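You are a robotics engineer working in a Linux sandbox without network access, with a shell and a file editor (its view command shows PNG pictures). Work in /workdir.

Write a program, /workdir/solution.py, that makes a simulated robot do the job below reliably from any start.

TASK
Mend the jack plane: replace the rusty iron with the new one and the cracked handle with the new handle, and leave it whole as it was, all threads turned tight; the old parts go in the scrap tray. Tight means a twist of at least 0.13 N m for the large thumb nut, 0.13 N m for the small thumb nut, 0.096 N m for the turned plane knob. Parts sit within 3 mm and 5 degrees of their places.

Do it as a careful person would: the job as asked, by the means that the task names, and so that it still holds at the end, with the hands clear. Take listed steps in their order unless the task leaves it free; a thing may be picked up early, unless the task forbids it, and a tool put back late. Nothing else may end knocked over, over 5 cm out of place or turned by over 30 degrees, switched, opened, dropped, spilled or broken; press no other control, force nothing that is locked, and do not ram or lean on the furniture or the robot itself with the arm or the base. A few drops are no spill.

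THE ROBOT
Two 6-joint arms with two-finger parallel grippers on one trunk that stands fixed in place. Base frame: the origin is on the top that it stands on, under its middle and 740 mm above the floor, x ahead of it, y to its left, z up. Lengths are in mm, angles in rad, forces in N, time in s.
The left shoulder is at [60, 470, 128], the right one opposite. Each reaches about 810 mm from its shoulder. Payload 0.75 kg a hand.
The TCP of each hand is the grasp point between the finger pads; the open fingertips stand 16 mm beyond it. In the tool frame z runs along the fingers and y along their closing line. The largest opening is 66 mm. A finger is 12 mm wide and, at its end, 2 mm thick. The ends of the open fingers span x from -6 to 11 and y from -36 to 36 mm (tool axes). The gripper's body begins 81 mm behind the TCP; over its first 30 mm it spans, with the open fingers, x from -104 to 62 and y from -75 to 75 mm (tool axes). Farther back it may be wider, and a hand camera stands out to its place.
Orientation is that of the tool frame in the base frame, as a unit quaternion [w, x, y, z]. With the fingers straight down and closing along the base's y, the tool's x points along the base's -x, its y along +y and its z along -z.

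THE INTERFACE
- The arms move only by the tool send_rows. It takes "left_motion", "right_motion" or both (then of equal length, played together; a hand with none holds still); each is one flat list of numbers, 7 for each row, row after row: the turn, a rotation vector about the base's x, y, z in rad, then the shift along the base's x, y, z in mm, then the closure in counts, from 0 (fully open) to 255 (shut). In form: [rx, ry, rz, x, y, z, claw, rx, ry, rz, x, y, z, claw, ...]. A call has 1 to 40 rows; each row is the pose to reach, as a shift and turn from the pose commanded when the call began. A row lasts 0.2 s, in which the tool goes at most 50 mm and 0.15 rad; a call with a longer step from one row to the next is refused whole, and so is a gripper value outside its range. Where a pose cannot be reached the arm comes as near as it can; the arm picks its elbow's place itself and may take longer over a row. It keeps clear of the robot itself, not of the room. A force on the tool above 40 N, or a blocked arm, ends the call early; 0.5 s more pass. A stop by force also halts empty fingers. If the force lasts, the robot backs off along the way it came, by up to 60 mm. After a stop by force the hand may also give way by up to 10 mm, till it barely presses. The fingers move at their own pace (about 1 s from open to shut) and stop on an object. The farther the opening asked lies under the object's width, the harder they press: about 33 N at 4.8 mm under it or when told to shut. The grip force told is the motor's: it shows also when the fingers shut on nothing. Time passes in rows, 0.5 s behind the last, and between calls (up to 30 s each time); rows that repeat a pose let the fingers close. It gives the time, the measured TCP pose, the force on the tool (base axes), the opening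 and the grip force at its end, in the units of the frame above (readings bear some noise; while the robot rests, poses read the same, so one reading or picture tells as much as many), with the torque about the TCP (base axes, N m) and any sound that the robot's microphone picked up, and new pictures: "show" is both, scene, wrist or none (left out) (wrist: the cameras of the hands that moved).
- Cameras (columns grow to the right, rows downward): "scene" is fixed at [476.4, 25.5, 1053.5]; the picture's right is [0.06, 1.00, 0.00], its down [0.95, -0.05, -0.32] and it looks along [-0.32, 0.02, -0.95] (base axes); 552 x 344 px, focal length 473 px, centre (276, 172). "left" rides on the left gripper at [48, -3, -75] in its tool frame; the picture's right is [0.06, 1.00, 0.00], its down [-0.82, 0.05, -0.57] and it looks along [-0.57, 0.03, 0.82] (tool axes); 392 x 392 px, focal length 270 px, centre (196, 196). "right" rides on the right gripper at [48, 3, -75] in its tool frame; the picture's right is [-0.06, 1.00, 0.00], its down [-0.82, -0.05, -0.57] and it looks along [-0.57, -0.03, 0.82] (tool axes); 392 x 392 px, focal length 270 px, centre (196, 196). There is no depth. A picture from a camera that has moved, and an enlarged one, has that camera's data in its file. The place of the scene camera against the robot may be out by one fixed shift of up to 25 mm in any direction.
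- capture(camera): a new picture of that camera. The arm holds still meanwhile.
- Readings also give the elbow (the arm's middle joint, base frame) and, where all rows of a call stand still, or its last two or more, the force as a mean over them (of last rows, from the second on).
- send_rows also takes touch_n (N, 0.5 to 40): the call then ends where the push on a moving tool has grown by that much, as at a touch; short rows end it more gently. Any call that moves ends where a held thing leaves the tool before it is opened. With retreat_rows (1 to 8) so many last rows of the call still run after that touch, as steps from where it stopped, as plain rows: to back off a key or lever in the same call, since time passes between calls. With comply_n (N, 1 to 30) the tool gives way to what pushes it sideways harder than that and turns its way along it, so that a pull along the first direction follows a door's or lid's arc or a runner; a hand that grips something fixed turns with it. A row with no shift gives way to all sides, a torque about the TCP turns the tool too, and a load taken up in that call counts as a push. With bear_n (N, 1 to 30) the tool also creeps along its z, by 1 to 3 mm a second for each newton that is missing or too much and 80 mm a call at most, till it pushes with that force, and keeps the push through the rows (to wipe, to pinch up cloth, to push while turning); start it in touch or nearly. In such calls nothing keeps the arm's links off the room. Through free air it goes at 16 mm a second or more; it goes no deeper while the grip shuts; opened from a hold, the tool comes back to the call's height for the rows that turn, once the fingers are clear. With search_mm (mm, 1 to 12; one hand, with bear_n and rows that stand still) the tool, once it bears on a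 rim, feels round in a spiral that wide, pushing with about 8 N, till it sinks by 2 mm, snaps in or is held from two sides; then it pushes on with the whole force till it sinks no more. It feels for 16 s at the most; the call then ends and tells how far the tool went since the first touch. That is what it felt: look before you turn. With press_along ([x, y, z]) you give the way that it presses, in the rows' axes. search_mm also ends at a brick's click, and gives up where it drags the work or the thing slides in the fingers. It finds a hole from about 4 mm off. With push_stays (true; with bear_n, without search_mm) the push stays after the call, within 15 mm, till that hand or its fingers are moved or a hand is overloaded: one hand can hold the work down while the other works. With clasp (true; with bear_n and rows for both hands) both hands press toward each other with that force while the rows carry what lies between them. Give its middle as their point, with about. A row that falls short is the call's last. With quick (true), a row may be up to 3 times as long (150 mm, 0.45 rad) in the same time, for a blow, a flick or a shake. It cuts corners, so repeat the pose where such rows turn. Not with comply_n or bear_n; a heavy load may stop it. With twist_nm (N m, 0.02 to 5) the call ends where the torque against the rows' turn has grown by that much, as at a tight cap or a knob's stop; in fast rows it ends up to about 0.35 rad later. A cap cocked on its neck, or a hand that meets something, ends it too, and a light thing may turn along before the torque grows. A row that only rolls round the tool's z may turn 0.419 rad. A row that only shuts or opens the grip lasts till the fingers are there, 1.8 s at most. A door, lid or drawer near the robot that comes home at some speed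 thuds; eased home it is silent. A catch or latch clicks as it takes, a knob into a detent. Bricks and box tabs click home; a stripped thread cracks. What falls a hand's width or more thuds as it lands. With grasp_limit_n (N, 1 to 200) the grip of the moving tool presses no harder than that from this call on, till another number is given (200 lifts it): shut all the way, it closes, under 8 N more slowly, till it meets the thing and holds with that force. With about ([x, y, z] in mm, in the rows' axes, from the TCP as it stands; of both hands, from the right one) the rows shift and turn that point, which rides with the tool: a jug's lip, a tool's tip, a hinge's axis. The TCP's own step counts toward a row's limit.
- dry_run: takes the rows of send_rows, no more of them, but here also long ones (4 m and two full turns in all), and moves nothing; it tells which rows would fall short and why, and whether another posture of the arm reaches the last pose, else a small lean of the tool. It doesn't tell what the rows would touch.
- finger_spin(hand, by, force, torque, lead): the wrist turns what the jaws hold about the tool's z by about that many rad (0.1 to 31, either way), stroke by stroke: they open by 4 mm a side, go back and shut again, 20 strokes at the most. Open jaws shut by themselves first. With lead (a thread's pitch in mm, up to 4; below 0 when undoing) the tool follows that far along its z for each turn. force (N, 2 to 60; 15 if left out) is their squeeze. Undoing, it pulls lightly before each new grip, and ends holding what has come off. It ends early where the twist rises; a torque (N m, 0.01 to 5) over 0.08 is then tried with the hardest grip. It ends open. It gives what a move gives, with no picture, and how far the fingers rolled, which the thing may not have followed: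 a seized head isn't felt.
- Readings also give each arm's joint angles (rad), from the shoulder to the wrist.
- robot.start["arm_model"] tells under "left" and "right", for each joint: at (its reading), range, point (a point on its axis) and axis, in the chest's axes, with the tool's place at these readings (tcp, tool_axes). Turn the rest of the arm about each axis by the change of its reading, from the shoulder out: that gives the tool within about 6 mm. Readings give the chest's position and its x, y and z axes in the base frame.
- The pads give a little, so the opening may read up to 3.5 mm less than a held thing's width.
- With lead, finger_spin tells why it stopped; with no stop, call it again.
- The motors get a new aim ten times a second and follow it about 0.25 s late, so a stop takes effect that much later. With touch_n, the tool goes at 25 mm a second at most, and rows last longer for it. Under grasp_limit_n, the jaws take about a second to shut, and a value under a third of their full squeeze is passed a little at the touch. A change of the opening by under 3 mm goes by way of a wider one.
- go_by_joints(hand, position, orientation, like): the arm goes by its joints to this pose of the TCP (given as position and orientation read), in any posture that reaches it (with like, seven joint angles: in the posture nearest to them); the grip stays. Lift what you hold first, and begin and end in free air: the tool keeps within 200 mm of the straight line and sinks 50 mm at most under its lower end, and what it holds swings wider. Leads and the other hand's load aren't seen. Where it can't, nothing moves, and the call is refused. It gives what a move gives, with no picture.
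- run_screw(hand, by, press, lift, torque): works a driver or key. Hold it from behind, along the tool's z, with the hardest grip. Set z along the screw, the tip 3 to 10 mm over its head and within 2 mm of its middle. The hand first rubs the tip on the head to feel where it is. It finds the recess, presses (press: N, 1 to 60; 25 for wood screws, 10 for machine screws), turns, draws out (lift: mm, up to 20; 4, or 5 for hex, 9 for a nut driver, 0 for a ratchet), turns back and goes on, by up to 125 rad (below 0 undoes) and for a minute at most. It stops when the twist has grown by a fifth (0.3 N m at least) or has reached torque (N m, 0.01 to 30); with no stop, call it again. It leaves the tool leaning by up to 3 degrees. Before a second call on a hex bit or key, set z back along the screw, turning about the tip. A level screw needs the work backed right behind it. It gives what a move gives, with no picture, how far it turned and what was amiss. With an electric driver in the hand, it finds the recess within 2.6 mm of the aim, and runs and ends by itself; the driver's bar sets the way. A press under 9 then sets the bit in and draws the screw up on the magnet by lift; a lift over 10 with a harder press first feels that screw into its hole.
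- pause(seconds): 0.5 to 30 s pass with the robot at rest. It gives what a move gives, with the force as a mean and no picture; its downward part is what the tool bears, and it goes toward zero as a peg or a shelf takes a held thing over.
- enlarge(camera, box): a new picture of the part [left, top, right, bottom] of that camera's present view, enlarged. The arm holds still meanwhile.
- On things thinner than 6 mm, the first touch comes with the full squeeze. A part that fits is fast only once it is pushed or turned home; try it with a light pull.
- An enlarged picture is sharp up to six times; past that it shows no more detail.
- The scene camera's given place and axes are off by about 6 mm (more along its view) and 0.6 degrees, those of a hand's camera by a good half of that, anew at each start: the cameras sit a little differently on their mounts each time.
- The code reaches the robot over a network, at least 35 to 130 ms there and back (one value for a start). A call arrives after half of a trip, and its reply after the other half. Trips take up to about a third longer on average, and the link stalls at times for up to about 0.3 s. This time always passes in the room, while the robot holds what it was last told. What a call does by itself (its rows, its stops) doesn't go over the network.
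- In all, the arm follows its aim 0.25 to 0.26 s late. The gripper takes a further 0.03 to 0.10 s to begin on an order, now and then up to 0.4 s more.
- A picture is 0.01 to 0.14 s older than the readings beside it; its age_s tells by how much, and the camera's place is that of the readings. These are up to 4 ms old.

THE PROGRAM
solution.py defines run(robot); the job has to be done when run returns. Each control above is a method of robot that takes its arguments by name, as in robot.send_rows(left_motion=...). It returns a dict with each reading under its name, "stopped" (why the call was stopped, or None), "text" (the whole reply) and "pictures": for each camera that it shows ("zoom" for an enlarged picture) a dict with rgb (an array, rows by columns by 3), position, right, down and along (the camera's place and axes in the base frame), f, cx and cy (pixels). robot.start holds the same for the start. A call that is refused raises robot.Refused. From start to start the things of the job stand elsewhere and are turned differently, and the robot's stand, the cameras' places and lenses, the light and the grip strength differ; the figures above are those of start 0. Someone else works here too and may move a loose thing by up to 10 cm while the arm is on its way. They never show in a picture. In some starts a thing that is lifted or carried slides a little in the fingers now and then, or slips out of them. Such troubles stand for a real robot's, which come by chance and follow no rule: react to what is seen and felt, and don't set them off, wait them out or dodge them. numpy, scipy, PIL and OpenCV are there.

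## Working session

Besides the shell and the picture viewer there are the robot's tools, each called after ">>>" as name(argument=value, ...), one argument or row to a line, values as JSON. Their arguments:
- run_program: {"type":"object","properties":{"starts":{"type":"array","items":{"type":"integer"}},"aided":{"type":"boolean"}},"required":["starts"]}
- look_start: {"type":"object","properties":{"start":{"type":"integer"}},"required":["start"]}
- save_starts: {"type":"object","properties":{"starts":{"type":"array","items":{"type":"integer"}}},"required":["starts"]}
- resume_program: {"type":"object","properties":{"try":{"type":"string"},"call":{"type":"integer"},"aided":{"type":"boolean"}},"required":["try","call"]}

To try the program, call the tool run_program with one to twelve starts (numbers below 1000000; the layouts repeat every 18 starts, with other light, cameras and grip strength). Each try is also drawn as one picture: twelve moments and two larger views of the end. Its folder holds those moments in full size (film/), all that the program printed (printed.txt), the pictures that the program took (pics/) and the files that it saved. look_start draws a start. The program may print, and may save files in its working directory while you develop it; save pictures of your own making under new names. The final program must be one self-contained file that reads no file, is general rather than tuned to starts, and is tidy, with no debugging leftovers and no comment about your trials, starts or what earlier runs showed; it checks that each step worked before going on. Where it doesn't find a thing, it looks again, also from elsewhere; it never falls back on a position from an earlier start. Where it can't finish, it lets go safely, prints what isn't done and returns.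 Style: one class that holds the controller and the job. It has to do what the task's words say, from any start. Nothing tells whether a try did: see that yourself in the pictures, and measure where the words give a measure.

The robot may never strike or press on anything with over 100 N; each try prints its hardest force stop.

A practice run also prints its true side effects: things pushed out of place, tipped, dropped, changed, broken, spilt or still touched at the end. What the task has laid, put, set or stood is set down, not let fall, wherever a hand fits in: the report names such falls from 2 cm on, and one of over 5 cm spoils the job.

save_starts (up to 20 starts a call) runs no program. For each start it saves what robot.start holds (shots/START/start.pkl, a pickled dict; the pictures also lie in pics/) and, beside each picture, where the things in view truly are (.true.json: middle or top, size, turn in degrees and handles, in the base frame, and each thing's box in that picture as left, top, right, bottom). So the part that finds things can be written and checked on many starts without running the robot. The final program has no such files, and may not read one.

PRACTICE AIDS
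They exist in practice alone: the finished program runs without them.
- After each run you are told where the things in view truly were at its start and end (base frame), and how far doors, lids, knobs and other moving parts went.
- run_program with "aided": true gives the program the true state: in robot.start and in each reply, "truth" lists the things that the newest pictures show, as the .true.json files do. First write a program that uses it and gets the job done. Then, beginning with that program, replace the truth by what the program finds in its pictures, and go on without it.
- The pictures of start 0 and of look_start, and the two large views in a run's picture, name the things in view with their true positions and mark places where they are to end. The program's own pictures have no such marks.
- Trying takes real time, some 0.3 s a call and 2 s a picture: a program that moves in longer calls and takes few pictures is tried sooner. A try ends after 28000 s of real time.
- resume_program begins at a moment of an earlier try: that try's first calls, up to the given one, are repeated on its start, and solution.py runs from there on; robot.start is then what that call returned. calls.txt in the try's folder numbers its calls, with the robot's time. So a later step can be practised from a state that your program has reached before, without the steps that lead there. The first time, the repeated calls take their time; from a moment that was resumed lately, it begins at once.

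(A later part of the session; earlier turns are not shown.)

```bash
cd /workdir && cat src/d_job.py
```

```text
# --------------------------------------------------------------------------- the job
ARM_SPREAD = np.r_[[0.014] * 3, [0.05] * 3, [0.01] * 6, [0.005] * 3, [1.5] * 6]
ARM_DRIFT = np.r_[[0.002] * 3, [0.004] * 3, np.zeros(15)]
REACH_DRIFT = np.r_[np.zeros(18), 1, 1, 2.5]
STILL = np.array([0.6, 0.6, 0.8, 1.2, 1.2, 4]) / 1000
TURNS, PITCH = 6.0, 1.0
FAINT = {"tray": 0.1, "cracked handle": 0.18}
OUTLOOKS = ((300, 410, 90), (270, 120, 80), (180, 210, -150), (290, 120, -150), (290, 330, 180))
DETOURS = ((0, 0), (50, 0), (0, 70), (-50, 0), (100, 0), (60, 150))
SHOULDERS = {"left": (60, 470), "right": (60, -470)}
PARKED = {"left": gripping((310, 430, 300)), "right": gripping((310, -430, 300))}


class PlaneMender:
    """Moves the arms, keeps track of the things and of the arms' errors, and does the job."""

    def __init__(self, robot):
        self.robot, self.now = robot, robot.start
        self.arms = {hand: arm_of(robot.start["arm_model"][hand], robot.start["chest position"]) for hand in HANDS}
        self.aims = {hand: self.joints(hand) for hand in HANDS}
        self.leads = {hand: np.zeros((2, 6)) for hand in HANDS}
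        self.claws, self.widths = dict.fromkeys(HANDS, 0.0), {}
        self.grips = {name: [grip for grip in part["grips"] if passes(name, grip[0])] for name, part in PARTS.items()}
        self.mounts = {hand: inv(forward(self.arms[hand], self.joints(hand))[0])
                       @ camera_pose(robot.start["pictures"][hand]) for hand in HANDS}
        self.errors = {hand: np.zeros(21) for hand in HANDS}
        self.looked = dict(self.aims)
        self.slots = {name: 42 + 6 * k + np.arange(6) for k, name in enumerate(MESHES)}
        self.slots.update(left=np.arange(21), right=21 + np.arange(21))
        self.spread = np.diag(np.r_[ARM_SPREAD, ARM_SPREAD, np.zeros(6 * len(MESHES))] ** 2)
        self.places = {"stand": pose()}
        self.fitted = {"knob", "rusty iron", "cap", "large nut", "cracked handle", "small nut"}
        self.held, self.lost, self.failures = {}, set(), Counter()
        self.pictures, self.bare = [], np.zeros(GRID.shape[:2], bool)
        self.margins = np.full(GRID.shape[:2], 99.0, np.float32)
        self.adrift = dict.fromkeys(HANDS, True)
        self.busy = None
        self.turns = {"large nut": 0.0, "small nut": 0.0, "knob": 0.0}

    # ----------------------------------------------------------------------- readings
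    def joints(self, hand):
        """The joint angles, refined by the finer reading of the tool's place."""
        joints = self.arms[hand]["signs"] * np.array(self.now[hand + "_joint angles"])[self.arms[hand]["used"]]
        tool, slopes = forward(self.arms[hand], joints)
        miss = self.now[hand + "_position"] - tool[:3, 3]
        return joints + slopes[3:].T @ np.linalg.solve(slopes[3:] @ slopes[3:].T + 2e4 * np.eye(3), miss)

    def tool(self, hand, joints=None):
        return bent(self.arms[hand], self.joints(hand) if joints is None else joints, self.errors[hand])[0]

    def opening(self, hand):
        return self.now[hand + "_gripper_width"]

    def force(self, hand):
        return norm(self.now[hand + "_contact_force"])

    def solve(self, hand, goal, near=None, give=0):
        return backward(self.arms[hand], goal, self.errors[hand], near, give)

    def reach(self, hand, goal, near=None):
        joints = self.solve(hand, goal, near, 1)
        if joints is None:
            raise RuntimeError(f"the {hand} arm cannot reach its goal")
        return joints

    def dipped(self, hand, joints, depth):
        """The joint angles after the shoulder alone has lowered the tool by so much."""
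        return joints - np.eye(6)[1] * depth / forward(self.arms[hand], joints)[1][5, 1]

    def place_of(self, name):
        for hand, (held, grip) in self.held.items():
            if held == name:
                return self.tool(hand) @ grip
        return self.places["plane"] @ PARTS[name]["seat"] if name in self.fitted else self.places[name]

    # ----------------------------------------------------------------------- moving
    def edges(self, hand, joints):
        """The aims at which the joints come to rest at these angles, on their way down and on their way up."""
        edges = joints + friction(self.arms[hand], joints) + self.leads[hand]
        if hand in self.held:
            name, grip = self.held[hand]
            tool, slopes = forward(self.arms[hand], joints)
            weight = np.array([0, 0, PARTS[name]["weight"]])
            edges += np.r_[np.cross(tool[:3, :3] @ grip[:3, 3], weight), weight] @ slopes / STIFFNESS
        return edges

    def send(self, hand, aims, **options):
        """Sends aims for the joints as rows of the tool; tells whether they ran on without the twist asked for."""
        for batch in (aims[k:k + 40] for k in range(0, len(aims), 40)):
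            origin = forward(self.arms[hand], self.aims[hand])[0]
            rows = [np.r_[gap(origin, forward(self.arms[hand], aim)[0]), self.claws[hand]] for aim in batch]
            self.now = self.robot.send_rows(**{hand + "_motion": np.ravel(rows).tolist()}, **options)
            self.aims[hand] = batch[-1]
            stop = self.now["stopped"] or "out of reach" in self.now["text"] and "fell short of its way"
            if stop:
                self.aims[hand], self.adrift[hand] = self.joints(hand), True
                if "twist_nm" in options and "torque grew" in stop:
                    return False
                raise RuntimeError(f"the {hand} arm {stop}")
        return True

    def play(self, hand, path, pace=40.0, relax=True, **options):
        """Takes the joints through the path, each led by as much as its friction needs, and then eases the lead."""
        last, aims = self.joints(hand), [self.aims[hand]]
        for joints in path:
            down, up = self.edges(hand, joints)
            moving = abs(joints - last) > STILL
            aim = np.where(moving, np.where(joints > last, up, down), aims[-1])
            last = np.where(moving, joints, last)
            sweep = forward(self.arms[hand], (aim + aims[-1]) / 2)[1] @ (aim - aims[-1])
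            count = int(np.ceil(max(norm(sweep[3:]) / pace, norm(sweep[:3]) * 340 / pace, 0.5)))
            aims.extend(np.linspace(aims[-1], aim, count + 1)[1:])
        aims += aims[-1:] * 2 + [self.edges(hand, last).mean(axis=0) if relax else aims[-1]]
        self.send(hand, aims[1:], **options)

    def line(self, hand, start, goal, spacing):
        """The joint angles along the straight way from the start angles to the goal, or None."""
        origin = self.tool(hand, start)
        way, path = gap(origin, goal), [start]
        for share in np.linspace(0, 1, 2 + int(max(norm(way[3:]), 340 * norm(way[:3])) / spacing))[1:]:
            between = nudge(np.r_[share * way[:3], 0, 0, 0]) @ origin
            between[:3, 3] = origin[:3, 3] + share * way[3:]
            path.append(self.solve(hand, between, path[-1], 1))
            if path[-1] is None or abs(path[-1] - path[-2]).max() > 1:
                return None
        return path[1:]

    def glide(self, hand, goal, pace=15.0, **options):
        path = self.line(hand, self.joints(hand), goal, 0.8 * pace)
        if path is None:
            raise RuntimeError(f"the {hand} arm cannot reach its goal")
        self.play(hand, path, pace, **options)

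    def settle(self, hand, goal, tolerance=0.6, point=(0, 0, FINGERTIP), tries=7):
        """Trims the tool's pose in free air with the fewest joints that will do, and learns their friction.

        The tolerance holds sideways for that point of the tool's frame. Tells whether it was met."""
        scale = 1 / np.r_[np.radians([0.9, 0.9, 1.0]), 1, 1, 2.5] / tolerance
        for attempt in range(tries + 1):
            joints, tool = self.joints(hand), self.tool(hand)
            miss = scale * gap(tool @ pose(point), goal @ pose(point))
            if max(norm(miss[:3]), norm(miss[3:5]), abs(miss[5])) < 1:
                return True
            if attempt == tries or self.force(hand) > 15:
                return False
            slopes = forward(self.arms[hand], joints)[1]
            slopes[3:] += np.cross(slopes[:3].T, tool[:3, :3] @ point).T
            step = quietest_step(slopes * scale[:, None], miss)
            self.play(hand, [joints + step], 25)
            short = np.clip(joints + step - self.joints(hand), -0.006, 0.006)
            self.leads[hand] = np.clip(self.leads[hand] + 0.5 * short * [step < -STILL, step > STILL], -0.02, 0.02)

    def anchor(self, hand):
        """Makes the robot's own aim, which a stop leaves unknown, agree with the one kept here."""
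        self.aims[hand], self.adrift[hand] = self.edges(hand, self.joints(hand)).mean(axis=0), False
        tool = forward(self.arms[hand], self.aims[hand])[0]
        x, y, z, w = Rotation.from_matrix(tool[:3, :3]).as_quat().tolist()
        self.now = self.robot.go_by_joints(hand=hand, position=tool[:3, 3].tolist(), orientation=[w, x, y, z],
                                           like=self.now[hand + "_joint angles"])

    def ease(self, hand):
        """Lets the arm stay where it has got to, so that it no longer presses."""
        self.send(hand, [self.edges(hand, self.joints(hand)).mean(axis=0)] * 2)

    def set_opening(self, hand, width, **options):
        self.claws[hand] = float(np.clip(255 * (1 - width / OPEN), 0, 255))
        self.send(hand, [self.aims[hand]], **options)

    # ----------------------------------------------------------------------- keeping clear
    def obstacles(self, without=()):
        names = (*self.places, *(self.fitted if "plane" in self.places else ()))
        return np.concatenate([moved(self.place_of(name), SKINS[name]["points"])
                               for name in names if name not in without])

    def clearance(self, tool, opening, points, load=None):
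        """The room that the hand and its load have among the points and over the bench."""
        points = moved(inv(tool), points[norm(points - tool[:3, 3] + 70 * tool[:3, 2], axis=1) < 240])
        fingers, body = hand_gaps(points, opening)
        corners = moved(tool, HAND_CORNERS)
        room = min(fingers, body - 4, corners[:, 2].min(), 560 - abs(corners[:, 1]).max())
        if load is not None:
            shape = SKINS[load[0]]["points"]
            room = min(room, box_gap(moved(inv(load[1]), points), shape.min(axis=0), shape.max(axis=0)),
                       moved(tool @ load[1], shape)[:, 2].min())
        return room

    def margin(self, points):
        """How far points lie inside the bench's mat, seen from above."""
        return sampled(self.margins, ((points[..., :2] - GRID[0, 0]) / CELL)[..., ::-1])

    def trespass(self, tool):
        """How far the hand reaches into what may stand beyond the mat and lean away from it, such as the leaflet."""
        corners = moved(tool, HAND_CORNERS)
        return np.max((15 - self.margin(corners) - corners[:, 2] / 2.2) * (corners[:, 2] < 300), initial=0)

    def route(self, hand, goal):
        """The joint angles along the lowest way to the goal that keeps clear of everything, and a load over the mat."""
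        start, end = self.joints(hand), self.reach(hand, goal)
        points, load = self.obstacles(), self.held.get(hand)

        def room(joints):
            return self.clearance(self.tool(hand, joints), self.opening(hand), points, load)

        def stray(joints):
            tool = self.tool(hand, joints)
            return self.trespass(tool), max(70 - self.margin(tool[None, :3, 3])[0], 0) / 2 if load else 0

        def raised(joints, height):
            tool = self.tool(hand, joints)
            for rise in np.linspace(max(height - tool[2, 3], 0), 0, 5):
                way = self.line(hand, joints, pose((0, 0, rise)) @ tool, 30) if rise > 5 else []
                if way is not None:
                    return [joints] + way

        wanted, ways = min(25, room(start) - 2, room(end) - 2), []
        allowed = np.maximum(stray(start), stray(end)) + 5
        low = load or norm((goal - self.tool(hand))[:2, 3]) < 40
        for height, (ahead, aside) in product((0, 150, 190, 230, 270) if low else (150, 190, 230, 270, 100), DETOURS):
            up, down = raised(start, height), raised(end, height)[::-1]
            middle = (up[-1] + down[0]) / 2
            via = pose((ahead, aside * np.sign(SHOULDERS[hand][1]), 0)) @ self.tool(hand, middle)
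            via[2, 3] = max(via[2, 3], height)
            middle = self.solve(hand, via, middle)
            if middle is not None and abs(2 * middle - up[-1] - down[0]).max() < 2:
                count = 2 + int(abs(up[-1] - down[0]).max() / 0.16)
                across = [*np.linspace(up[-1], middle, count)[1:], *np.linspace(middle, down[0], count)[1:]]
                least = min(map(room, up + across + down))
                beyond = np.maximum(np.max(list(map(stray, across)), axis=0) - allowed, 0).sum()
                if least >= min(wanted, 6):
                    ways.append((min(least - wanted, 0) - beyond - 15 * (height == 100),
                                 up[1:] + up[1:][-1:] + across + down[1:]))
                if ways and ways[-1][0] == 0:
                    break
        return max(ways, key=first)[1] if ways else None

    def travel(self, hand, goal):
        """Brings the tool to the goal, after the other hand has made room."""
        if self.busy not in (None, hand):
            self.park(self.busy)
        self.busy, path = hand, self.route(hand, goal)
        if path is None:
            raise RuntimeError(f"the {hand} arm has no clear way")
        self.leads[hand] *= 0.8
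        self.play(hand, path, 30 if hand in self.held else 40)

    def park(self, hand):
        self.travel(hand, PARKED[hand])
        self.busy = None

    def roll(self, hand, angle, rate=0.36, **options):
        """Turns only the last joint to that angle; tells whether it got there without the twist asked for."""
        turn = np.r_[0, 0, 0, 0, 0, angle - self.aims[hand][5]]
        aims = list(np.linspace(self.aims[hand], self.aims[hand] + turn, 2 + int(abs(turn[5]) / rate))[1:])
        return self.send(hand, aims + aims[-1:] * 2, **options)

    # ----------------------------------------------------------------------- seeing
    def photo(self, hand):
        """A picture from a hand's camera, with the state of that arm."""
        self.send(hand, [self.aims[hand]], show="wrist")
        return dict(self.now["pictures"][hand], hand=hand, joints=self.joints(hand), opening=self.opening(hand))

    def camera(self, picture):
        return self.tool(picture["hand"], picture["joints"]) @ self.mounts[picture["hand"]]

    def calibrate(self, hand):
        """Finds the hand camera's true seat from the outlines of the fingers; tells whether that worked."""
        shots = []
        for width in (20, 42, OPEN):
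            self.set_opening(hand, width)
            shots.append((self.photo(hand), self.opening(hand)))
< truncated lines 273-421 >
...her in used))
            tool = next((tool for tool in tools[:8] if self.route(hand, tool)), None)
            if tool is not None:
                used.append(tool)
                self.travel(hand, tool)
                yield self.photo(hand)

    def overview(self):
        """Pictures that together show the whole bench, from one hand and then the other."""
        for hand in sorted(HANDS, key=lambda hand: hand != self.busy):
            side = np.sign(SHOULDERS[hand][1])
            if hand not in self.held:
                self.set_opening(hand, OPEN)
            for x, y, yaw in OUTLOOKS:
                self.travel(hand, gripping((x, side * y, 300), side * yaw))
                yield self.photo(hand)

    def candidates(self, name, pictures):
        """Where a thing may be, going by these pictures: places with their pictures, the likeliest first."""
        yaws = np.arange(0, 360, 30 if "nut" in name else 12 if name in PARTS else 6)
        rests = [(rest, self.whole(name)) for rest in resting(name)]
        if name == "new iron":
            rests.append((ON_REST, joined(MESHES[name], placed(MESHES["rest"], inv(ON_REST)))))
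        if "handle" in name:
            rests += [(pose((0, 0, 11), roll=roll), MESHES[name]) for roll in (65, -65)]
        elif name in PARTS:
            rests += [(pose((0, 0, height)) @ rests[0][0], MESHES[name]) for height in (20, 40)]
        guesses, found = [], []
        for picture in pictures:
            camera, evidence = self.camera(picture), self.evidence(picture, name)
            for rest, mesh in rests:
                guesses += [(score, place @ rest, picture, evidence, mesh)
                            for score, place in sightings(picture, camera, evidence, placed(mesh, rest), yaws)]
            if name in PARTS and "plane" in self.places and len(pictures) == 1:
                guesses.append((1, self.places["plane"] @ PARTS[name]["seat"], picture, evidence, MESHES[name]))
        guesses = [guess for guess in guesses if self.margin(guess[1][None, :3, 3]) > -55]
        for _, place, picture, evidence, mesh in sorted(guesses, key=first, reverse=True)[:16]:
            camera, spread = self.camera(picture), own_spread(place, 7 if name in PARTS else 3, 5)
            view, share, _ = best_fit(picture, mesh, inv(camera) @ place, spread, self.cover(picture, name), 6)
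            found.append((share * likeness(picture, evidence, placed(mesh, view)), camera @ view, picture))
        return [find[1:] for find in sorted(found, key=first, reverse=True) if find[0] > 0.35]

    def refit(self, name, place, pictures, degrees, scatter):
        """Lays a part on the edges of pictures in turn; gives its place, and its view and share of edges in each."""
        spread, fits = own_spread(place, degrees, 3), []
        for picture in 2 * pictures:
            camera, spread = self.camera(picture), spread + own_spread(place, scatter / 2, scatter)
            cover = self.cover(picture, name)
            view, share, spread = best_fit(picture, MESHES[name], inv(camera) @ place, spread, cover)
            place = camera @ view
            fits.append((view, share))
        return place, *zip(*fits[len(pictures):])

    def tumbled(self, name, pictures, allowed, rivals=()):
        """Where in the allowed part of the grid a part in any posture may be, going by pictures from several sides.

        Gives places with their clearest pictures, the likeliest first. Places given as rivals compete with a lead."""
        tone, views, found = SKINS[name]["paint"][0], [], []
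        for picture in pictures:
            layer = np.minimum(self.evidence(picture, name)[tone], 2 * picture["tones"][tone] - 1).astype(np.float32)
            views.append((picture, self.camera(picture), layer * ~silhouette(picture, self.cover(picture, None), 2)))
        surface = {key: values[::1 + len(values) // 250] for key, values in SKINS[name].items()}
        for rank, place in enumerate((*rivals, *tumbles(views, surface, allowed))):
            place, _, shares = self.refit(name, place, pictures, 5, 0.7)
            score = sum(shares) + 3 * coverage(views, surface, place[None])[0] + 0.15 * (rank < len(rivals))
            found.append((score, place, pictures[np.argmax(shares)]))
        return [find[1:] for find in sorted(found, key=first, reverse=True) if find[0] > 1.5]

    def enlarged(self, picture, name):
        """The part of the newest picture that shows a nut, enlarged."""
        middle = pixels(picture, moved(inv(self.camera(picture)) @ self.places[name], DISC[:3, 3]))
        middle = np.clip(middle, 33, np.subtract(picture["rgb"].shape[1::-1], 33)).round().astype(int)
        zoom = self.robot.enlarge(camera=picture["hand"], box=[*(middle - 33).tolist(), *(middle + 33).tolist()])
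        return dict(zoom["pictures"]["zoom"], **{key: picture[key] for key in ("hand", "joints", "opening")})

    def poise(self, name, zooms):
        """The place of a loose nut in the posture that suits its enlarged pictures best."""
        middle, halves = pose((self.places[name] @ DISC)[:3, 3]), list(map(halved, zooms))

        def fit(place):
            place, views, shares = self.refit(name, place, halves, 10, 1.5)
            return np.mean(shares) + 0.2 * np.mean(list(map(ribbing, zooms, views))), place

        fits = sorted((fit(middle @ pose(yaw=yaw, pitch=pitch) @ inv(DISC))
                       for pitch, count in ((0, 1), (30, 6), (60, 10), (90, 12), (120, 10), (150, 6), (180, 1))
                       for yaw in np.arange(count) * 360 / count), key=first, reverse=True)[:3]
        fits += [fit(place @ DISC @ pose(roll=180) @ inv(DISC)) for _, place in fits]
        place = max(fits, key=first)[1] @ DISC
        return usual(name, pose((middle - place)[:3, 3]) @ place @ inv(DISC))

    def adopt(self, name, place, picture):
        """Takes a sighting as a thing's place; tells whether the picture bears it out."""
        if name in PARTS and "plane" in self.places and self.seated(name, place, 1.6):
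            self.assume(name, self.places["plane"] @ PARTS[name]["seat"], 0.7, (1, 1, 0.7 + 2 * (name in self.turns)))
        elif name in PARTS:
            self.assume(name, usual(name, place), 8, 15)
        else:
            self.assume(name, levelled(name, place), (0.1, 0.1, 4), (25, 25, 0.2))
        return self.confirm(name, picture, 12)

    def study(self, hand, name):
        """Looks at a thing closely from several sides, and settles which way round it lies; tells if it is there."""
        pictures, zooms = [], []
        for picture in self.views(hand, self.places[name][:3, 3], np.add((200, 170, 150), 70 * (hand in self.held))):
            if not self.confirm(name, picture, 12):
                return False
            pictures.append(picture)
            if "nut" in name and not self.on_bolt(name):
                zooms.append(self.enlarged(picture, name))
        place = other = self.places[name]
        if name == "new iron" and sum(map(self.bevel, pictures)) < -0.06:
            other = place @ pose(yaw=180)
        elif zooms:
            other = self.poise(name, zooms)
        elif "waist" in PARTS.get(name, ()) and len(pictures) > 1:
            finds = self.tumbled(name, pictures, norm(GRID - place[:2, 3], axis=2) < 70, [place])
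            other = finds[0][0] if finds else place
        if zooms or norm(turn_of(inv(place) @ other)) > 0.3:
            self.assume(name, other, 2, 4)
            pictures = [picture for picture in pictures if self.confirm(name, picture, 4)]
        if pictures and name in PARTS:
            self.classify(name, pictures[-1])
        return bool(pictures)

    def bevel(self, picture):
        """How much more the new iron's shade breaks off where its bevel should be than at its other end."""
        points = [(x, y, min(2, 23 + 0.41 * x))
                  for x in (-55.5, -46.5, -37.5, 37.5, 46.5, 55.5) for y in range(-16, 17, 2)]
        places = pixels(picture, moved(inv(self.camera(picture)) @ self.places["new iron"], points))
        shades = np.log(sampled(picture["rgb"].mean(axis=2), places) + 4).reshape(2, 3, -1).mean(axis=2)
        return abs(shades @ (1, -2, 1)) @ (1, -1)

    def overhangs(self, picture):
        """Whether a steep picture shows steel behind the frog, as it does with the new iron on its seat."""
        self.evidence(picture)
        if self.shows(picture, "plane") < 0.5 or not self.confirm("plane", picture, 12):
            return False
        plane = inv(self.camera(picture)) @ self.places["plane"]
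        tail = moved(plane @ IRON_SEAT, list(product((49, 55), range(-12, 13, 4), (2,))))
        cover, spots = joined(self.cover(picture, None), placed(self.whole("plane"), plane)), pixels(picture, tail)
        steel = sampled(np.float32(picture["tones"][STEEL]), spots) * within(picture, spots) * ~hidden(tail, cover)
        return steel.mean() > 0.8 and unit(tail[0]) @ plane[:3, 2] < -0.8

    def classify(self, name, picture):
        """Notes what a part rests on, where that is its seat, the bench, the tray or the iron's rest."""
        place = self.places[name]
        if name in self.turns and self.on_bolt(name) and self.height(name) < PARTS[name]["entry"] and tilt(place) < 15:
            self.turns[name] = np.clip(max(self.height(name) / PITCH, self.turns[name]), 0, TURNS)
        elif not self.seated(name, place):
            floors = (4,) if self.in_tray(name) else (0, 12) if name == "new iron" else (0,)
            if "plane" in self.places and (abs((inv(self.places["plane"]) @ place)[:2, 3]) < (150, 25)).all():
                floors = (SOLE,)
            flat = min((levelled(name, place, floor) for floor in floors), key=lambda flat: abs((flat - place)[2, 3]))
            alone = self.rooms(name, [flat], 1)[0] > 4
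            if abs((flat - place)[2, 3]) < 5 + 3 * alone and posture(name, place)[1] < 4 + 11 * alone:
                self.assume(name, flat, (0.2, 0.2, 2), (3, 3, 0.3))
                self.confirm(name, picture, 4)
            elif (sunk := -moved(place, MESHES[name]["a"])[:, 2].min()) > 1:
                self.assume(name, pose((0, 0, sunk)) @ place, 2, (3, 3, 1))
                self.confirm(name, picture, 4)
            if name == "new iron" and abs((ON_REST - place)[2, 3]) < 5 and "rest" not in self.places:
                self.assume("rest", self.places[name] @ inv(ON_REST), 0, 0)
            return
        self.fitted.add(name)
        del self.places[name]

    def guesses(self, name, last):
        """Places that a thing may have, with their pictures: round its last place first, then all over the bench."""
        rounds = [(self.overview(), True)]
        if last is not None:
            nearby = self.views(self.nearest_hand(name), last[:3, 3], (280, 240, 260, 220))
            rounds.insert(0, (nearby, norm(GRID - last[:2, 3], axis=2) < 180))
        for shots, allowed in rounds:
            pictures = []
            for picture in shots:
                pictures.append(picture)
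                yield from self.candidates(name, [picture])[:1]
                if name == "new iron" and self.overhangs(picture):
                    yield self.places["plane"] @ IRON_SEAT, picture
            if name in PARTS and len(pictures) > 1:
                yield from self.tumbled(name, pictures, allowed & (self.margins > 0))[:2]

    def search(self, name):
        """Looks for a thing till a close look bears out a guess; the job can do without the iron's rest."""
        last = self.places.get(name)
        self.lost.add(name)
        for place, picture in self.guesses(name, last):
            if name == "new iron" and last is not None and abs(heading(inv(last) @ place)) > 90:
                place = place @ pose(yaw=180)
            try:
                if self.adopt(name, place, picture) and self.study(self.nearest_hand(name), name):
                    return self.lost.discard(name)
            finally:
                if name in self.lost and last is not None:
                    self.places[name] = last
        if name != "rest":
            raise RuntimeError(f"the {name} is not to be found")
        self.lost.discard(name)
        del self.places[name]

    def sight(self, name):
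        """Looks for a thing in the pictures of the whole bench."""
        if any(self.adopt(name, *candidate) for candidate in self.candidates(name, self.pictures)[:3]):
            for picture in sorted(self.pictures, key=lambda picture: -self.shows(picture, name)):
                if self.shows(picture, name) > 0.6:
                    self.confirm(name, picture, 8)
        else:
            self.places.pop(name, None)

    def chart(self):
        """Maps how far each point of the grid lies inside the bench's mat, and if an elbow has a wall behind it."""
        leaning = [name for name, place in self.places.items() if posture(name, place)[1] > 5]
        self.bare |= cKDTree(self.obstacles(leaning)[:, :2]).query(GRID, distance_upper_bound=30)[0] < 30
        for picture in self.pictures:
            mat = from_above(picture, self.camera(picture), self.evidence(picture)[MAT] > 0) > 0.5
            self.bare |= cv2.morphologyEx(np.uint8(mat), cv2.MORPH_OPEN, np.ones((6, 6))) > 0
        inside, outside = (cv2.distanceTransform(np.uint8(side), cv2.DIST_L2, 5) for side in (self.bare, ~self.bare))
        self.margins = CELL * (inside - outside)
        for picture in self.pictures[::len(OUTLOOKS)]:
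            if picture["tones"][PALE][len(picture["rgb"]) // 2:].mean() < 0.15:
                self.arms[picture["hand"]]["elbow room"] = 150

    def prepare(self, hand):
        """Brings a hand to its place of waiting and finds its camera's seat."""
        self.play(hand, np.linspace(self.joints(hand), self.solve(hand, PARKED[hand]), 8)[1:])
        self.anchor(hand)
        for yaw in (0, 40, -40, 170):
            if yaw:
                self.travel(hand, PARKED[hand] @ pose(yaw=yaw))
            if self.calibrate(hand):
                return
        raise RuntimeError(f"the {hand} camera does not make out the fingers")

    def locate(self, *names):
        """Finds things in the pictures of the whole bench and then looks at each of them closely."""
        self.pictures = self.pictures or list(self.overview())
        for name in names:
            self.sight(name)
        self.chart()
        for name in sorted(names, key=lambda name: name not in self.places):
            hands = sorted(HANDS, key=lambda hand: hand != self.busy) if name == "plane" else [None]
            if name not in self.places or not all(self.study(hand or self.nearest_hand(name), name) for hand in hands):
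                self.search(name)
        self.chart()

    def survey(self):
        """Finds the plane, the tray and the new handle, and learns the arms' errors from them."""
        for hand in HANDS:
            self.prepare(hand)
        self.pictures = []
        self.locate("plane", "tray", "new handle")
```

```bash
cd /workdir && sed -n 270,425p src/d_job.py
```

```text
        for width in (20, 42, OPEN):
            self.set_opening(hand, width)
            shots.append((self.photo(hand), self.opening(hand)))
        mount, share = fit_mount(shots, self.mounts[hand])
        if share > 0.8:
            self.mounts[hand] = mount
        return share > 0.8

    def assume(self, name, place, degrees, mm):
        """Starts afresh with a loose thing at a place, unsure by so much about the base's axes."""
        slots = self.slots[name]
        self.places[name] = place
        self.fitted.discard(name)
        self.spread[slots, :] = self.spread[:, slots] = 0
        self.spread[np.ix_(slots, slots)] = own_spread(place, degrees, mm)

    def whole(self, name, without=None):
        """A thing's mesh with the parts that are fitted to it."""
        parts = sorted(self.fitted - {without}) if name == "plane" else []
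        return joined(MESHES[name], *[placed(MESHES[part], pose((0, 0, self.slack(part))) @ PARTS[part]["seat"])
                                      for part in parts])

    def slack(self, name):
        """How far a nut has been run up its bolt."""
        return PITCH * np.clip(self.turns.get(name, 0), 0, TURNS)

    def cover(self, picture, name):
        """What may hide a thing in a picture, in the camera's frame: the fingers, the load and tall things."""
        hand, camera = picture["hand"], self.camera(picture)
        meshes = [placed(finger_mesh(picture["opening"]), inv(self.mounts[hand]))]
        if hand in self.held and self.held[hand][0] != name:
            meshes.append(placed(MESHES[self.held[hand][0]], inv(self.mounts[hand]) @ self.held[hand][1]))
        if name in self.places:
            meshes += [placed(self.whole(other), inv(camera) @ place) for other, place in self.places.items()
                       if other not in (name, "tray", "rest") and norm((place - self.places[name])[:2, 3]) < 170]
        return joined(*meshes)

    def confirm(self, name, picture, starts=1, leniency=0.0):
        """Fits a thing near its known place in a picture and corrects it and the arm; tells if it is there."""
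        hand, joints = picture["hand"], picture["joints"]
        slots, change = np.r_[self.slots[hand], self.slots[name]], abs(joints - self.looked[hand])
        self.spread[self.slots[hand], self.slots[hand]] += (ARM_DRIFT ** 2 * min(1, 0.02 + change.max())
                                                            + REACH_DRIFT ** 2 * min(1, change[:3].max()))
        self.looked[hand] = joints

        def view_with(step):
            tool = bent(self.arms[hand], joints, self.errors[hand] + step[:21])[0]
            return inv(tool @ self.mounts[hand]) @ self.places[name] @ nudge(step[21:])

        centre = view_with(np.zeros(27))
        slopes = np.transpose([step_of(inv(centre) @ view_with(step)) for step in np.eye(27) * 1e-4]) / 1e-4
        spread = slopes @ self.spread[np.ix_(slots, slots)] @ slopes.T + camera_spread(centre, 0.06, 0.2)
        view, share, left = best_fit(picture, self.whole(name), centre, spread, self.cover(picture, name), starts)
        if share < 0.68 - FAINT.get(name, 0) - leniency:
            return False
        gain = self.spread[:, slots] @ slopes.T @ inv(spread)
        step = gain @ step_of(inv(centre) @ view)
        self.spread -= gain @ (spread - left) @ gain.T
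        for side in HANDS:
            self.errors[side] = self.errors[side] + step[self.slots[side]]
        for thing in self.places:
            self.places[thing] = self.places[thing] @ nudge(step[self.slots[thing]])
        return True

    def shows(self, picture, name):
        """The share of a thing that lies in a picture and not behind the fingers."""
        points = moved(inv(self.camera(picture)) @ self.places[name], SKINS[name]["points"][::9])
        return np.mean(within(picture, pixels(picture, points)) & ~hidden(points, self.cover(picture, None)))

    def evidence(self, picture, name=None):
        """What each pixel says for or against each tone; nothing where the hand or another thing explains it."""
        camera = self.camera(picture)
        blind = silhouette(picture, self.cover(picture, None), 4)
        if "tones" not in picture:
            picture["tones"] = tone_maps(picture, camera, blind)
        tones = picture["tones"]
        for other in self.places.keys() - {name}:
            mesh = placed(self.whole(other), inv(camera) @ self.places[other])
            sought = tones[ASH] * (name == "cracked handle" and other in ("plane", "tray"))
            for tone in set(mesh["paint"]):
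                alike = tones[tone] + (tone in (PLAIN, DARK)) * tones[GREY] - sought > 0.2
                blind = blind | silhouette(picture, mesh, 4, tone) & alike
        return {tone: (2 * suits - 1) * ~blind for tone, suits in tones.items()}

    def look(self, hand, name):
        """Takes a picture, checks the hand's load in it and corrects the place of a thing that may have been nudged."""
        picture, slots = self.photo(hand), self.slots[name]
        if hand in self.held:
            self.inspect(picture)
        self.spread[np.ix_(slots, slots)] += own_spread(self.places[name], (0, 0, 0.23), (0.7, 0.7, 0))
        if not self.confirm(name, picture) and not self.confirm(name, picture, 15, 0.15 if name == "plane" else 0.07):
            self.lost.add(name)
            raise RuntimeError(f"the {name} is not where it was")
        return picture

    def holds(self, hand):
        return abs(self.opening(hand) - self.widths[hand]) < 3.5

    def inspect(self, picture):
        """Measures how the load sits in the fingers."""
        hand = picture["hand"]
        (name, grip), mount = self.held[hand], self.mounts[hand]
        cover = self.cover(picture, name)
        if not self.holds(hand):
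            raise RuntimeError(f"the {name} has left the fingers")
        degrees, mm = ((0.3, 0.3, 0.1), (0.1, 0.1, 1.5)) if name in self.turns else ((0.7, 2, 0.7), (1.2, 0.3, 1.2))
        for starts, slack in ((1, 1), (20, 4)):
            spread = camera_spread(grip, slack * np.array(degrees), slack * np.array(mm))
            view, share, _ = best_fit(picture, MESHES[name], inv(mount) @ grip, spread, cover, starts)
            if share > 0.72 - FAINT.get(name, 0):
                break
        if share < 0.5 - FAINT.get(name, 0):
            raise RuntimeError(f"the {name} is not seen in the fingers")
        self.held[hand] = name, mount @ view

    def gauge(self, name, picture):
        """Where a part on the plane is seen to be, or None."""
        plane = inv(self.camera(picture)) @ self.places["plane"]
        cover = joined(self.cover(picture, None), placed(self.whole("plane", name), plane))
        spread = np.diag(np.r_[np.radians([2, 2, 3]), 1, 1, 3] ** 2)
        view, share, _ = best_fit(picture, MESHES[name], plane @ PARTS[name]["seat"], spread, cover, 6)
        return self.camera(picture) @ view if share > 0.65 else None

    def seated(self, name, place, leniency=1.0):
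        """Whether a part at that place sits on its seat."""
        off = inv(self.places["plane"] @ PARTS[name]["seat"]) @ place
        mm, degrees = norm(off[:3, 3]), tilt(off) if name in self.turns else np.degrees(norm(turn_of(off)))
        return mm < 2.8 * leniency and degrees < 4 * leniency

    # ----------------------------------------------------------------------- finding
    def viewpoints(self, hand, point, height):
        """Poses of the tool, so high over the bench, from which its camera sees the point; the easiest first."""
        points, poses = self.obstacles(), []
        for yaw, back in product(range(0, 360, 30), (0.0, 0.25, 0.5)):
            tool = pose((*point[:2], 0), yaw) @ gripping((-back * height, 0, height))
            joints = self.solve(hand, tool)
            if joints is not None and self.clearance(tool, OPEN, points, self.held.get(hand)) > 30:
                cost = 4 * abs(back - 0.22) + abs(joints - self.joints(hand)).max() / 3
                poses.append((cost + self.strain(hand, tool, OPEN, points, 0), tool))
        return [tool for _, tool in sorted(poses, key=first)]

    def nearest_hand(self, name):
        return min(self.held or HANDS, key=lambda hand: norm(self.place_of(name)[:2, 3] - SHOULDERS[hand]))

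    def views(self, hand, point, heights):
        """Pictures of a point on the bench from these heights, each from another side."""
        used = []
        if hand not in self.held:
            self.set_opening(hand, OPEN)
        for height in heights:
            tools = self.viewpoints(hand, point, height)
            tools.sort(key=lambda tool: any(norm(turn_of(inv(tool) @ other)) < 1 for other in used))
            tool = next((tool for tool in tools[:8] if self.route(hand, tool)), None)
            if tool is not None:
                used.append(tool)
                self.travel(hand, tool)
```

```bash
cd /workdir && sed -n 1,320p src/e_work.py
```

```text
    # ----------------------------------------------------------------------- planning
    def height(self, name):
        """How far a part is over its seat."""
        return (inv(self.places["plane"]) @ self.place_of(name))[2, 3] - PARTS[name]["seat"][2, 3]

    def on_bolt(self, name):
        return norm((inv(self.places["plane"]) @ self.place_of(name) - PARTS[name]["seat"])[:2, 3]) < 7

    def in_tray(self, name):
        points = moved(inv(self.places["tray"]) @ self.place_of(name), FOOTPRINTS[name])
        return name in self.places and (abs(points.mean(axis=0)[:2]) < (70, 95)).all() and points[:, 2].min() < 14

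    def lies_ready(self, name):
        """Whether a part rests the right way up on the mat, with room round it."""
        place = self.place_of(name)
        lying = place @ inv(PARTS[name]["lying"])
        return (name in self.places and tilt(lying) < 5 and abs(lying[2, 3]) < 5
                and self.margin(place[None, :3, 3]) > 20 and self.rooms(name, [place], 1)[0] > 8)

    def strain(self, hand, tool, opening, points, lift):
        """What speaks against working with the tool at this pose and so far over it; infinite where it cannot."""
        joints, back, above = self.solve(hand, tool), tool @ pose((0, 0, -70)), pose((0, 0, lift)) @ tool
        if joints is None:
            return np.inf
        room = min(self.clearance(way, opening, points) for way in (tool, (tool + back) / 2, back, above))
        onward = (self.solve(hand, way, joints) for way in (back, above))
        if room < -1.5 or any(angles is None or abs(angles - joints).max() > 2 for angles in onward):
            return np.inf
        reach = norm(tool[:2, 3] - 200 * tool[:2, 2] - SHOULDERS[hand])
        return (2 / max(room, 0.25) - 4 * min(room, 0) + max(reach - 400, 220 - reach, 0) / 150
                + 2 * max(1.5 - leeway(self.arms[hand], joints), 0) + max(abs(joints[5]) - 2.6, 0)
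                + max(self.trespass(tool), self.trespass(back)) / 12 + 0.3 * (hand != self.busy))

    def gape(self, tool, width, points):
        """How much wider than a thing the fingers open to get round it: less than usual where there is no room."""
        return max((GAPE, 9, 5), key=lambda gape: min(self.clearance(tool, width + gape, points), 0))

    def takes(self, name, place, grips, lift=60):
        """The easiest ways to take a part from a place with these grips, one of each kind: cost, hand and grip."""
        points, takes = self.obstacles([name]), {}
        for grip, cost in grips:
            tool, width = place @ grip, span(name, grip)
            if tool[2, 2] < -0.2 and self.clearance(tool, width, points) > -1:
                gape = self.gape(tool, width, points)
                for hand in HANDS:
                    takes.setdefault((hand, *squared(name, grip).round(1).flat), []).append(
                        (cost + (GAPE - gape) / 3 + 1.5 * self.failures[name, hand, grip.tobytes()]
                         + self.strain(hand, tool, width + gape, points, lift), hand, grip))
        takes = sorted((min(kind, key=first) for kind in takes.values()), key=first)
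        return [take for take in takes[:20] if take[0] < np.inf]

    def plan(self, name, targets, worst=np.inf, onward=None, place=None):
        """The hand, grip and target that serve best to move a part, or None; early targets are preferred.

        Grips have to be better than worst. onward tells whether the work can go on from a target. With place, the
        part is imagined to rest there."""
        if not targets:
            return None
        grips = [(grip, cost) for grip, cost in self.grips[name]
                 if cost < worst and (targets[0][0] @ squared(name, grip))[2, 2] < -0.4]
        if place is not None:
            takes = self.takes(name, place, grips)
        else:
            takes = [(0, hand, inv(grip)) for hand, (held, grip) in self.held.items() if held == name] or self.takes(
                name, self.place_of(name), grips, PARTS[name]["entry"] + 25 if self.on_bolt(name) else 60)
        points, best = self.obstacles([name]), (np.inf, None)
        for rank, (target, lift) in enumerate(targets):
            choice = best
            for cost, hand, grip in takes:
                hold = squared(name, grip)
                if cost + 0.03 * rank + 0.2 < choice[0] and (target @ hold)[2, 2] < -0.4:
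                    tool = target @ hold if lift > 70 else landing(name, target, hold)
                    cost += 0.03 * rank + self.strain(hand, tool, span(name, grip) + GAPE, points, lift)
                    choice = min(choice, (cost, (hand, grip, target)), key=first)
            if choice is not best and (onward is None or onward(target)):
                best = choice
        return best[1]

    def rooms(self, name, targets, floor):
        """The room, seen from above, that a part would have at each of the targets."""
        points = self.obstacles([name])
        taken = cKDTree(points[points[:, 2] > floor][:, :2])
        return taken.query([moved(target, FOOTPRINTS[name])[:, :2] for target in targets])[0].min(axis=1)

    def spots(self, name, near, rest):
        """Places on the bare bench with room round them for a part that rests in that way, the nearest first."""
        cells = GRID[::4, ::5][(norm(GRID[::4, ::5] - near, axis=2) < 280) & (self.margins[::4, ::5] > 45)]
        targets = [pose((*cell, 0), yaw) @ rest for cell in cells for yaw in range(0, 360, 45)]
        targets = [target for target in targets if self.margin(moved(target, FOOTPRINTS[name])).min() > 30]
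        if not targets:
            return []
        rooms = self.rooms(name, targets, 1)
        middles = np.array(targets)[:, :2, 3]
        order = np.argsort(norm(middles - near, axis=1) + 4 * np.maximum(45 - rooms, 0)
                           + 2 * np.maximum(170 - norm(middles, axis=1), 0) + 3 * np.maximum(20 - middles[:, 0], 0)
                           + np.maximum(90 - self.margin(middles), 0) + 2 * np.maximum(abs(middles[:, 1]) - 380, 0))
        order = order[rooms[order] > 14]
        return [(targets[k], 60) for k in np.r_[order[:24], order[24:600:7]]]

    def rest_spots(self, name):
        """Places on the rest from which the new iron can be taken to its seat, the easiest first."""
        if name != "new iron" or "rest" not in self.places:
            return []
        points, seat = self.obstacles([name]), self.places["plane"] @ IRON_SEAT

        def cost(target):
            return min(self.strain(hand, target @ grip, span(name, grip) + GAPE, points, 60)
                       + self.strain(hand, seat @ grip, span(name, grip) + GAPE, points, 75)
                       for hand in HANDS for grip, cost in PARTS[name]["grips"] if cost < 2)

        targets = [self.places["rest"] @ ON_REST @ pose((0, y, 0), yaw) @ pose((x, 0, 0))
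                   for x, y, yaw in product((6, 15), (8, 35), (0, 180, 172, -172))]
        costs = np.where(self.rooms(name, targets, 13) > 8, list(map(cost, targets)), np.inf)
        return [(targets[k], 60) for k in np.argsort(costs) if costs[k] < min(costs.min() + 3, 99)]

    def tray_spots(self, name, rest):
        """Places on the tray's floor for a part that rests in that way; an iron goes to one side, to leave room."""
        tray = self.places["tray"]
        layout = np.array(list(product((-40, -15, 0, 15, 40), (-60, -45, 0, 45, 60), (0, 90, 180, 270))))
        targets = [tray @ pose((x, y, 4), yaw) @ rest for x, y, yaw in layout]
        rooms = self.rooms(name, targets, tray[2, 3] + 5.5)
        order = np.argsort(-np.minimum(rooms, 22) - 9 * ("iron" in name) * (layout[:, 1] != 0), kind="stable")
        return [(targets[k], 60) for k in order[rooms[order] > 12]]

    def swing(self, hand, name):
        """The widest range of the last joint in which the hand can work a nut or the knob."""
        place, points = self.places["plane"] @ PARTS[name]["seat"], self.obstacles([name])
        tool, best, low = place @ PARTS[name]["grips"][0][0], (0.0, 0.0), None
        joints = self.solve(hand, tool)
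        joints = self.solve(hand, tool @ pose(yaw=180)) if joints is None else joints
        if joints is None or self.solve(hand, pose((0, 0, 45)) @ self.tool(hand, joints), joints) is None:
            return best
        for angle in np.linspace(-2.9, 2.9, 30):
            tool = self.tool(hand, np.r_[joints[:5], angle])
            clear = self.clearance(tool, PARTS[name]["width"] + GAPE, points[points[:, 2] > place[2, 3]]) > 2
            low = (angle if low is None else low) if clear and self.trespass(tool) < 15 else None
            if low is not None and angle - low > best[1] - best[0]:
                best = low, angle
        return best

    # ----------------------------------------------------------------------- handling
    def approach(self, hand, name, grip):
        """Brings the open fingers round a part, looking all the way; grip is the tool's pose on the part."""
        thing, width = "plane" if name in self.fitted else name, span(name, grip)
        opening = width + self.gape(self.place_of(name) @ grip, width, self.obstacles([name]))
        self.set_opening(hand, opening, grasp_limit_n=200)
        if thing in self.turns:
            sides = [self.place_of(name) @ grip @ pose((0, 0, -50), yaw) for yaw in (150, -150, 100, -100)]
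            points = self.obstacles()
            for tool in [tool for tool in sides if self.strain(hand, tool, opening, points, 0) < 2][:1]:
                self.travel(hand, tool)
                self.look(hand, thing)
        self.travel(hand, self.place_of(name) @ grip @ pose((0, 0, -70)))
        self.look(hand, thing)
        self.glide(hand, self.place_of(name) @ grip @ pose((0, 0, -35)))
        self.settle(hand, self.place_of(name) @ grip @ pose((0, 0, -35)), 2)
        self.look(hand, thing)
        self.glide(hand, self.place_of(name) @ grip, 10)
        self.look(hand, thing)
        self.settle(hand, self.place_of(name) @ grip)

    def close(self, hand, name, width, force=200):
        self.set_opening(hand, 0, grasp_limit_n=force)
        if abs(self.opening(hand) - width + 1.5) > 3:
            raise RuntimeError(f"the fingers missed the {name}")
        self.widths[hand] = self.opening(hand)

    def take(self, hand, name, place):
        """Notes that the hand holds the part, which is at that place."""
        self.held[hand] = name, inv(squared(name, inv(place) @ self.tool(hand)))
        self.fitted.discard(name)
        self.places.pop(name, None)

    def lose(self, hand):
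        """Notes that the load has to be looked for under the hand."""
        name = self.held[hand][0]
        place = self.place_of(name) if self.on_bolt(name) else levelled(name, self.place_of(name))
        del self.held[hand]
        self.assume(name, place, 8, 15)
        self.lost.add(name)

    def rise(self, hand, height):
        self.glide(hand, pose((0, 0, height)) @ self.tool(hand), 10)

    def pull(self, hand, goal, **options):
        """Takes the load up to the goal; tells, by the lag and the force, whether it came freely."""
        self.glide(hand, goal, 7, **options)
        return 1.5 * (goal - self.tool(hand))[2, 3] - self.now[hand + "_contact_force"][2] < 14

    def lift(self, hand):
        """Lifts the load along its bolt or away from what is near, by stages so that one that sticks is felt."""
        load, tool, points = self.held[hand], self.tool(hand), self.obstacles()

        def room(way):
            tools = [pose(share * way) @ tool for share in (0.4, 1)]
            if self.solve(hand, tools[1]) is None:
                return -np.inf
            return sum(min(self.clearance(tool, self.opening(hand), points, load), 10) for tool in tools)

        if self.on_bolt(load[0]):
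            way = np.array([0, 0, max(PARTS[load[0]]["entry"] + 15 - self.height(load[0]), 16)])
        else:
            ways = [moved(pose(yaw=yaw), (aside, 0, 40)) for aside in (0, 15) for yaw in range(0, 360, 45)]
            way = max(ways, key=lambda way: room(way) - norm(way[:2]) / 5)
        for share in np.linspace(16 / way[2], 1, 1 + int(way[2] / 14)):
            if self.line(hand, self.joints(hand), pose(share * way) @ tool, 5) is None:
                return
            if not self.pull(hand, pose(share * way) @ tool):
                self.glide(hand, tool, 6)
                self.lose(hand)
                raise RuntimeError(f"the {load[0]} sticks")

    def centre(self, hand, name, force=200):
        """Shuts the fingers on a loose nut, which slides into the middle between them."""
        self.close(hand, name, PARTS[name]["width"], force)
        tool = self.tool(hand)
        self.places[name] = pose(-tool[:3, 1] * (inv(tool) @ self.places[name])[1, 3]) @ self.places[name]

    def grip_nut(self, hand, name, grip):
        """Grips a loose nut crosswise first, where there is room, so that it ends on the wrist's axis."""
        opening, points, tool = span(name, grip) + GAPE, self.obstacles([name]), self.place_of(name) @ grip
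        angle = self.reach(hand, tool)[5]
        turns = [turn for turn in (90, -90, 60, -60) if abs(angle - np.radians(turn)) < 2.9 and all(
            self.strain(hand, tool @ pose(yaw=yaw), opening, points, 0) < 3 for yaw in (turn / 2, turn))]
        self.approach(hand, name, grip @ pose(yaw=turns[0] if turns else 0))
        if turns:
            self.centre(hand, name, 16)
            self.set_opening(hand, opening)
            self.roll(hand, angle)
        self.centre(hand, name)

    def pick(self, hand, name, grip):
        if hand in self.held:
            return
        self.failures[name, hand, grip.tobytes()] += 1
        if name in self.turns and tilt(grip) > 170 and tilt(self.place_of(name)) < 30:
            self.grip_nut(hand, name, grip)
        else:
            self.approach(hand, name, grip)
            self.close(hand, name, span(name, grip))
        self.take(hand, name, self.place_of(name))
        self.lift(hand)
        self.inspect(self.photo(hand))
        self.failures[name, hand, grip.tobytes()] -= 1

    def draw_back(self, hand, distance):
        """Takes the open fingers back along themselves, or else straight up."""
        tool = self.tool(hand)
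        for goal in (tool @ pose((0, 0, -distance)), tool @ pose((0, 0, -25)), pose((0, 0, 30)) @ tool):
            if path := self.line(hand, self.joints(hand), goal, 9.6):
                return self.play(hand, path, 12)

    def let_go(self, hand):
        del self.held[hand]
        self.set_opening(hand, self.widths[hand] + GAPE)
        self.draw_back(hand, 45)

    def put(self, hand, target, support=None):
        """Sets the load down on the bench, or on a support whose place is checked first."""
        name = self.held[hand][0]
        self.travel(hand, pose((0, 0, 45)) @ landing(name, target, inv(self.held[hand][1])))
        if support:
            on_support = inv(self.places[support]) @ target
            self.look(hand, support)
            target = self.places[support] @ on_support
        else:
            self.inspect(self.photo(hand))
        tool = landing(name, target, inv(self.held[hand][1]))
        self.glide(hand, pose((0, 0, 10)) @ tool, 10)
        self.settle(hand, pose((0, 0, 10)) @ tool, 1.5)
        for height in (6, 2.5, -0.5, -3.5):
            self.glide(hand, pose((0, 0, height)) @ tool, 4, relax=False)
            if self.now[hand + "_contact_force"][2] > 5:
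                break
        self.ease(hand)
        shift = (self.place_of(name) - target)[:2, 3]
        self.assume(name, pose((*shift, 0)) @ target, (0.2, 0.2, 3), (2, 2, 0.3))
        self.let_go(hand)
        self.look(hand, name)

    def move(self, name, targets, worst=np.inf, onward=None, support=None):
        """Takes a part to one of the targets; tells whether there was a way to."""
        choice = self.plan(name, targets, worst, onward)
        if choice is not None:
            hand, grip, target = choice
            self.pick(hand, name, grip)
            self.put(hand, target, support)
        return choice is not None

    def turn_over(self, name, near):
        """Sets a part down so that the next move can bring it nearer to the right way up; tells if there was a way."""
        rests = resting(name)

        def onward(place, better):
            spots = [pose((*place[:2, 3], 0), yaw) for yaw in range(0, 360, 45)]
            return any(self.plan(name, [(spot @ rest, 60) for spot in spots], place=place) for rest in better)

        return any(self.move(name, self.spots(name, near, rests[k]), onward=partial(onward, better=rests[:k]))
                   for k in range(1, len(rests)))

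    def lay_out(self, name, near, onward=None):
        """Sets a part the right way up on its rest or near a point, if possible where the work can go on from."""
        if self.move(name, self.rest_spots(name)):
            return
        for _ in range(4):
            spots = self.spots(name, near, PARTS[name]["lying"])
            checks = (onward, None) if onward else (None,)
            if any(self.move(name, spots, worst, check) for check in checks for worst in (3, np.inf)):
                return
            if not self.turn_over(name, near):
                break
        raise RuntimeError(f"there is no way to set the {name} down")

    def fetch(self, name, seats):
        """Takes a part in a grip that serves for one of these poses on its seat; gives the hand."""
        targets = [(seat, max(PARTS[name]["entry"] + 35, 71)) for seat in seats]
        choice = self.plan(name, targets, 2)
        if choice is None:
            self.lay_out(name, (self.place_of(name) + seats[0])[:2, 3] / 2,
```

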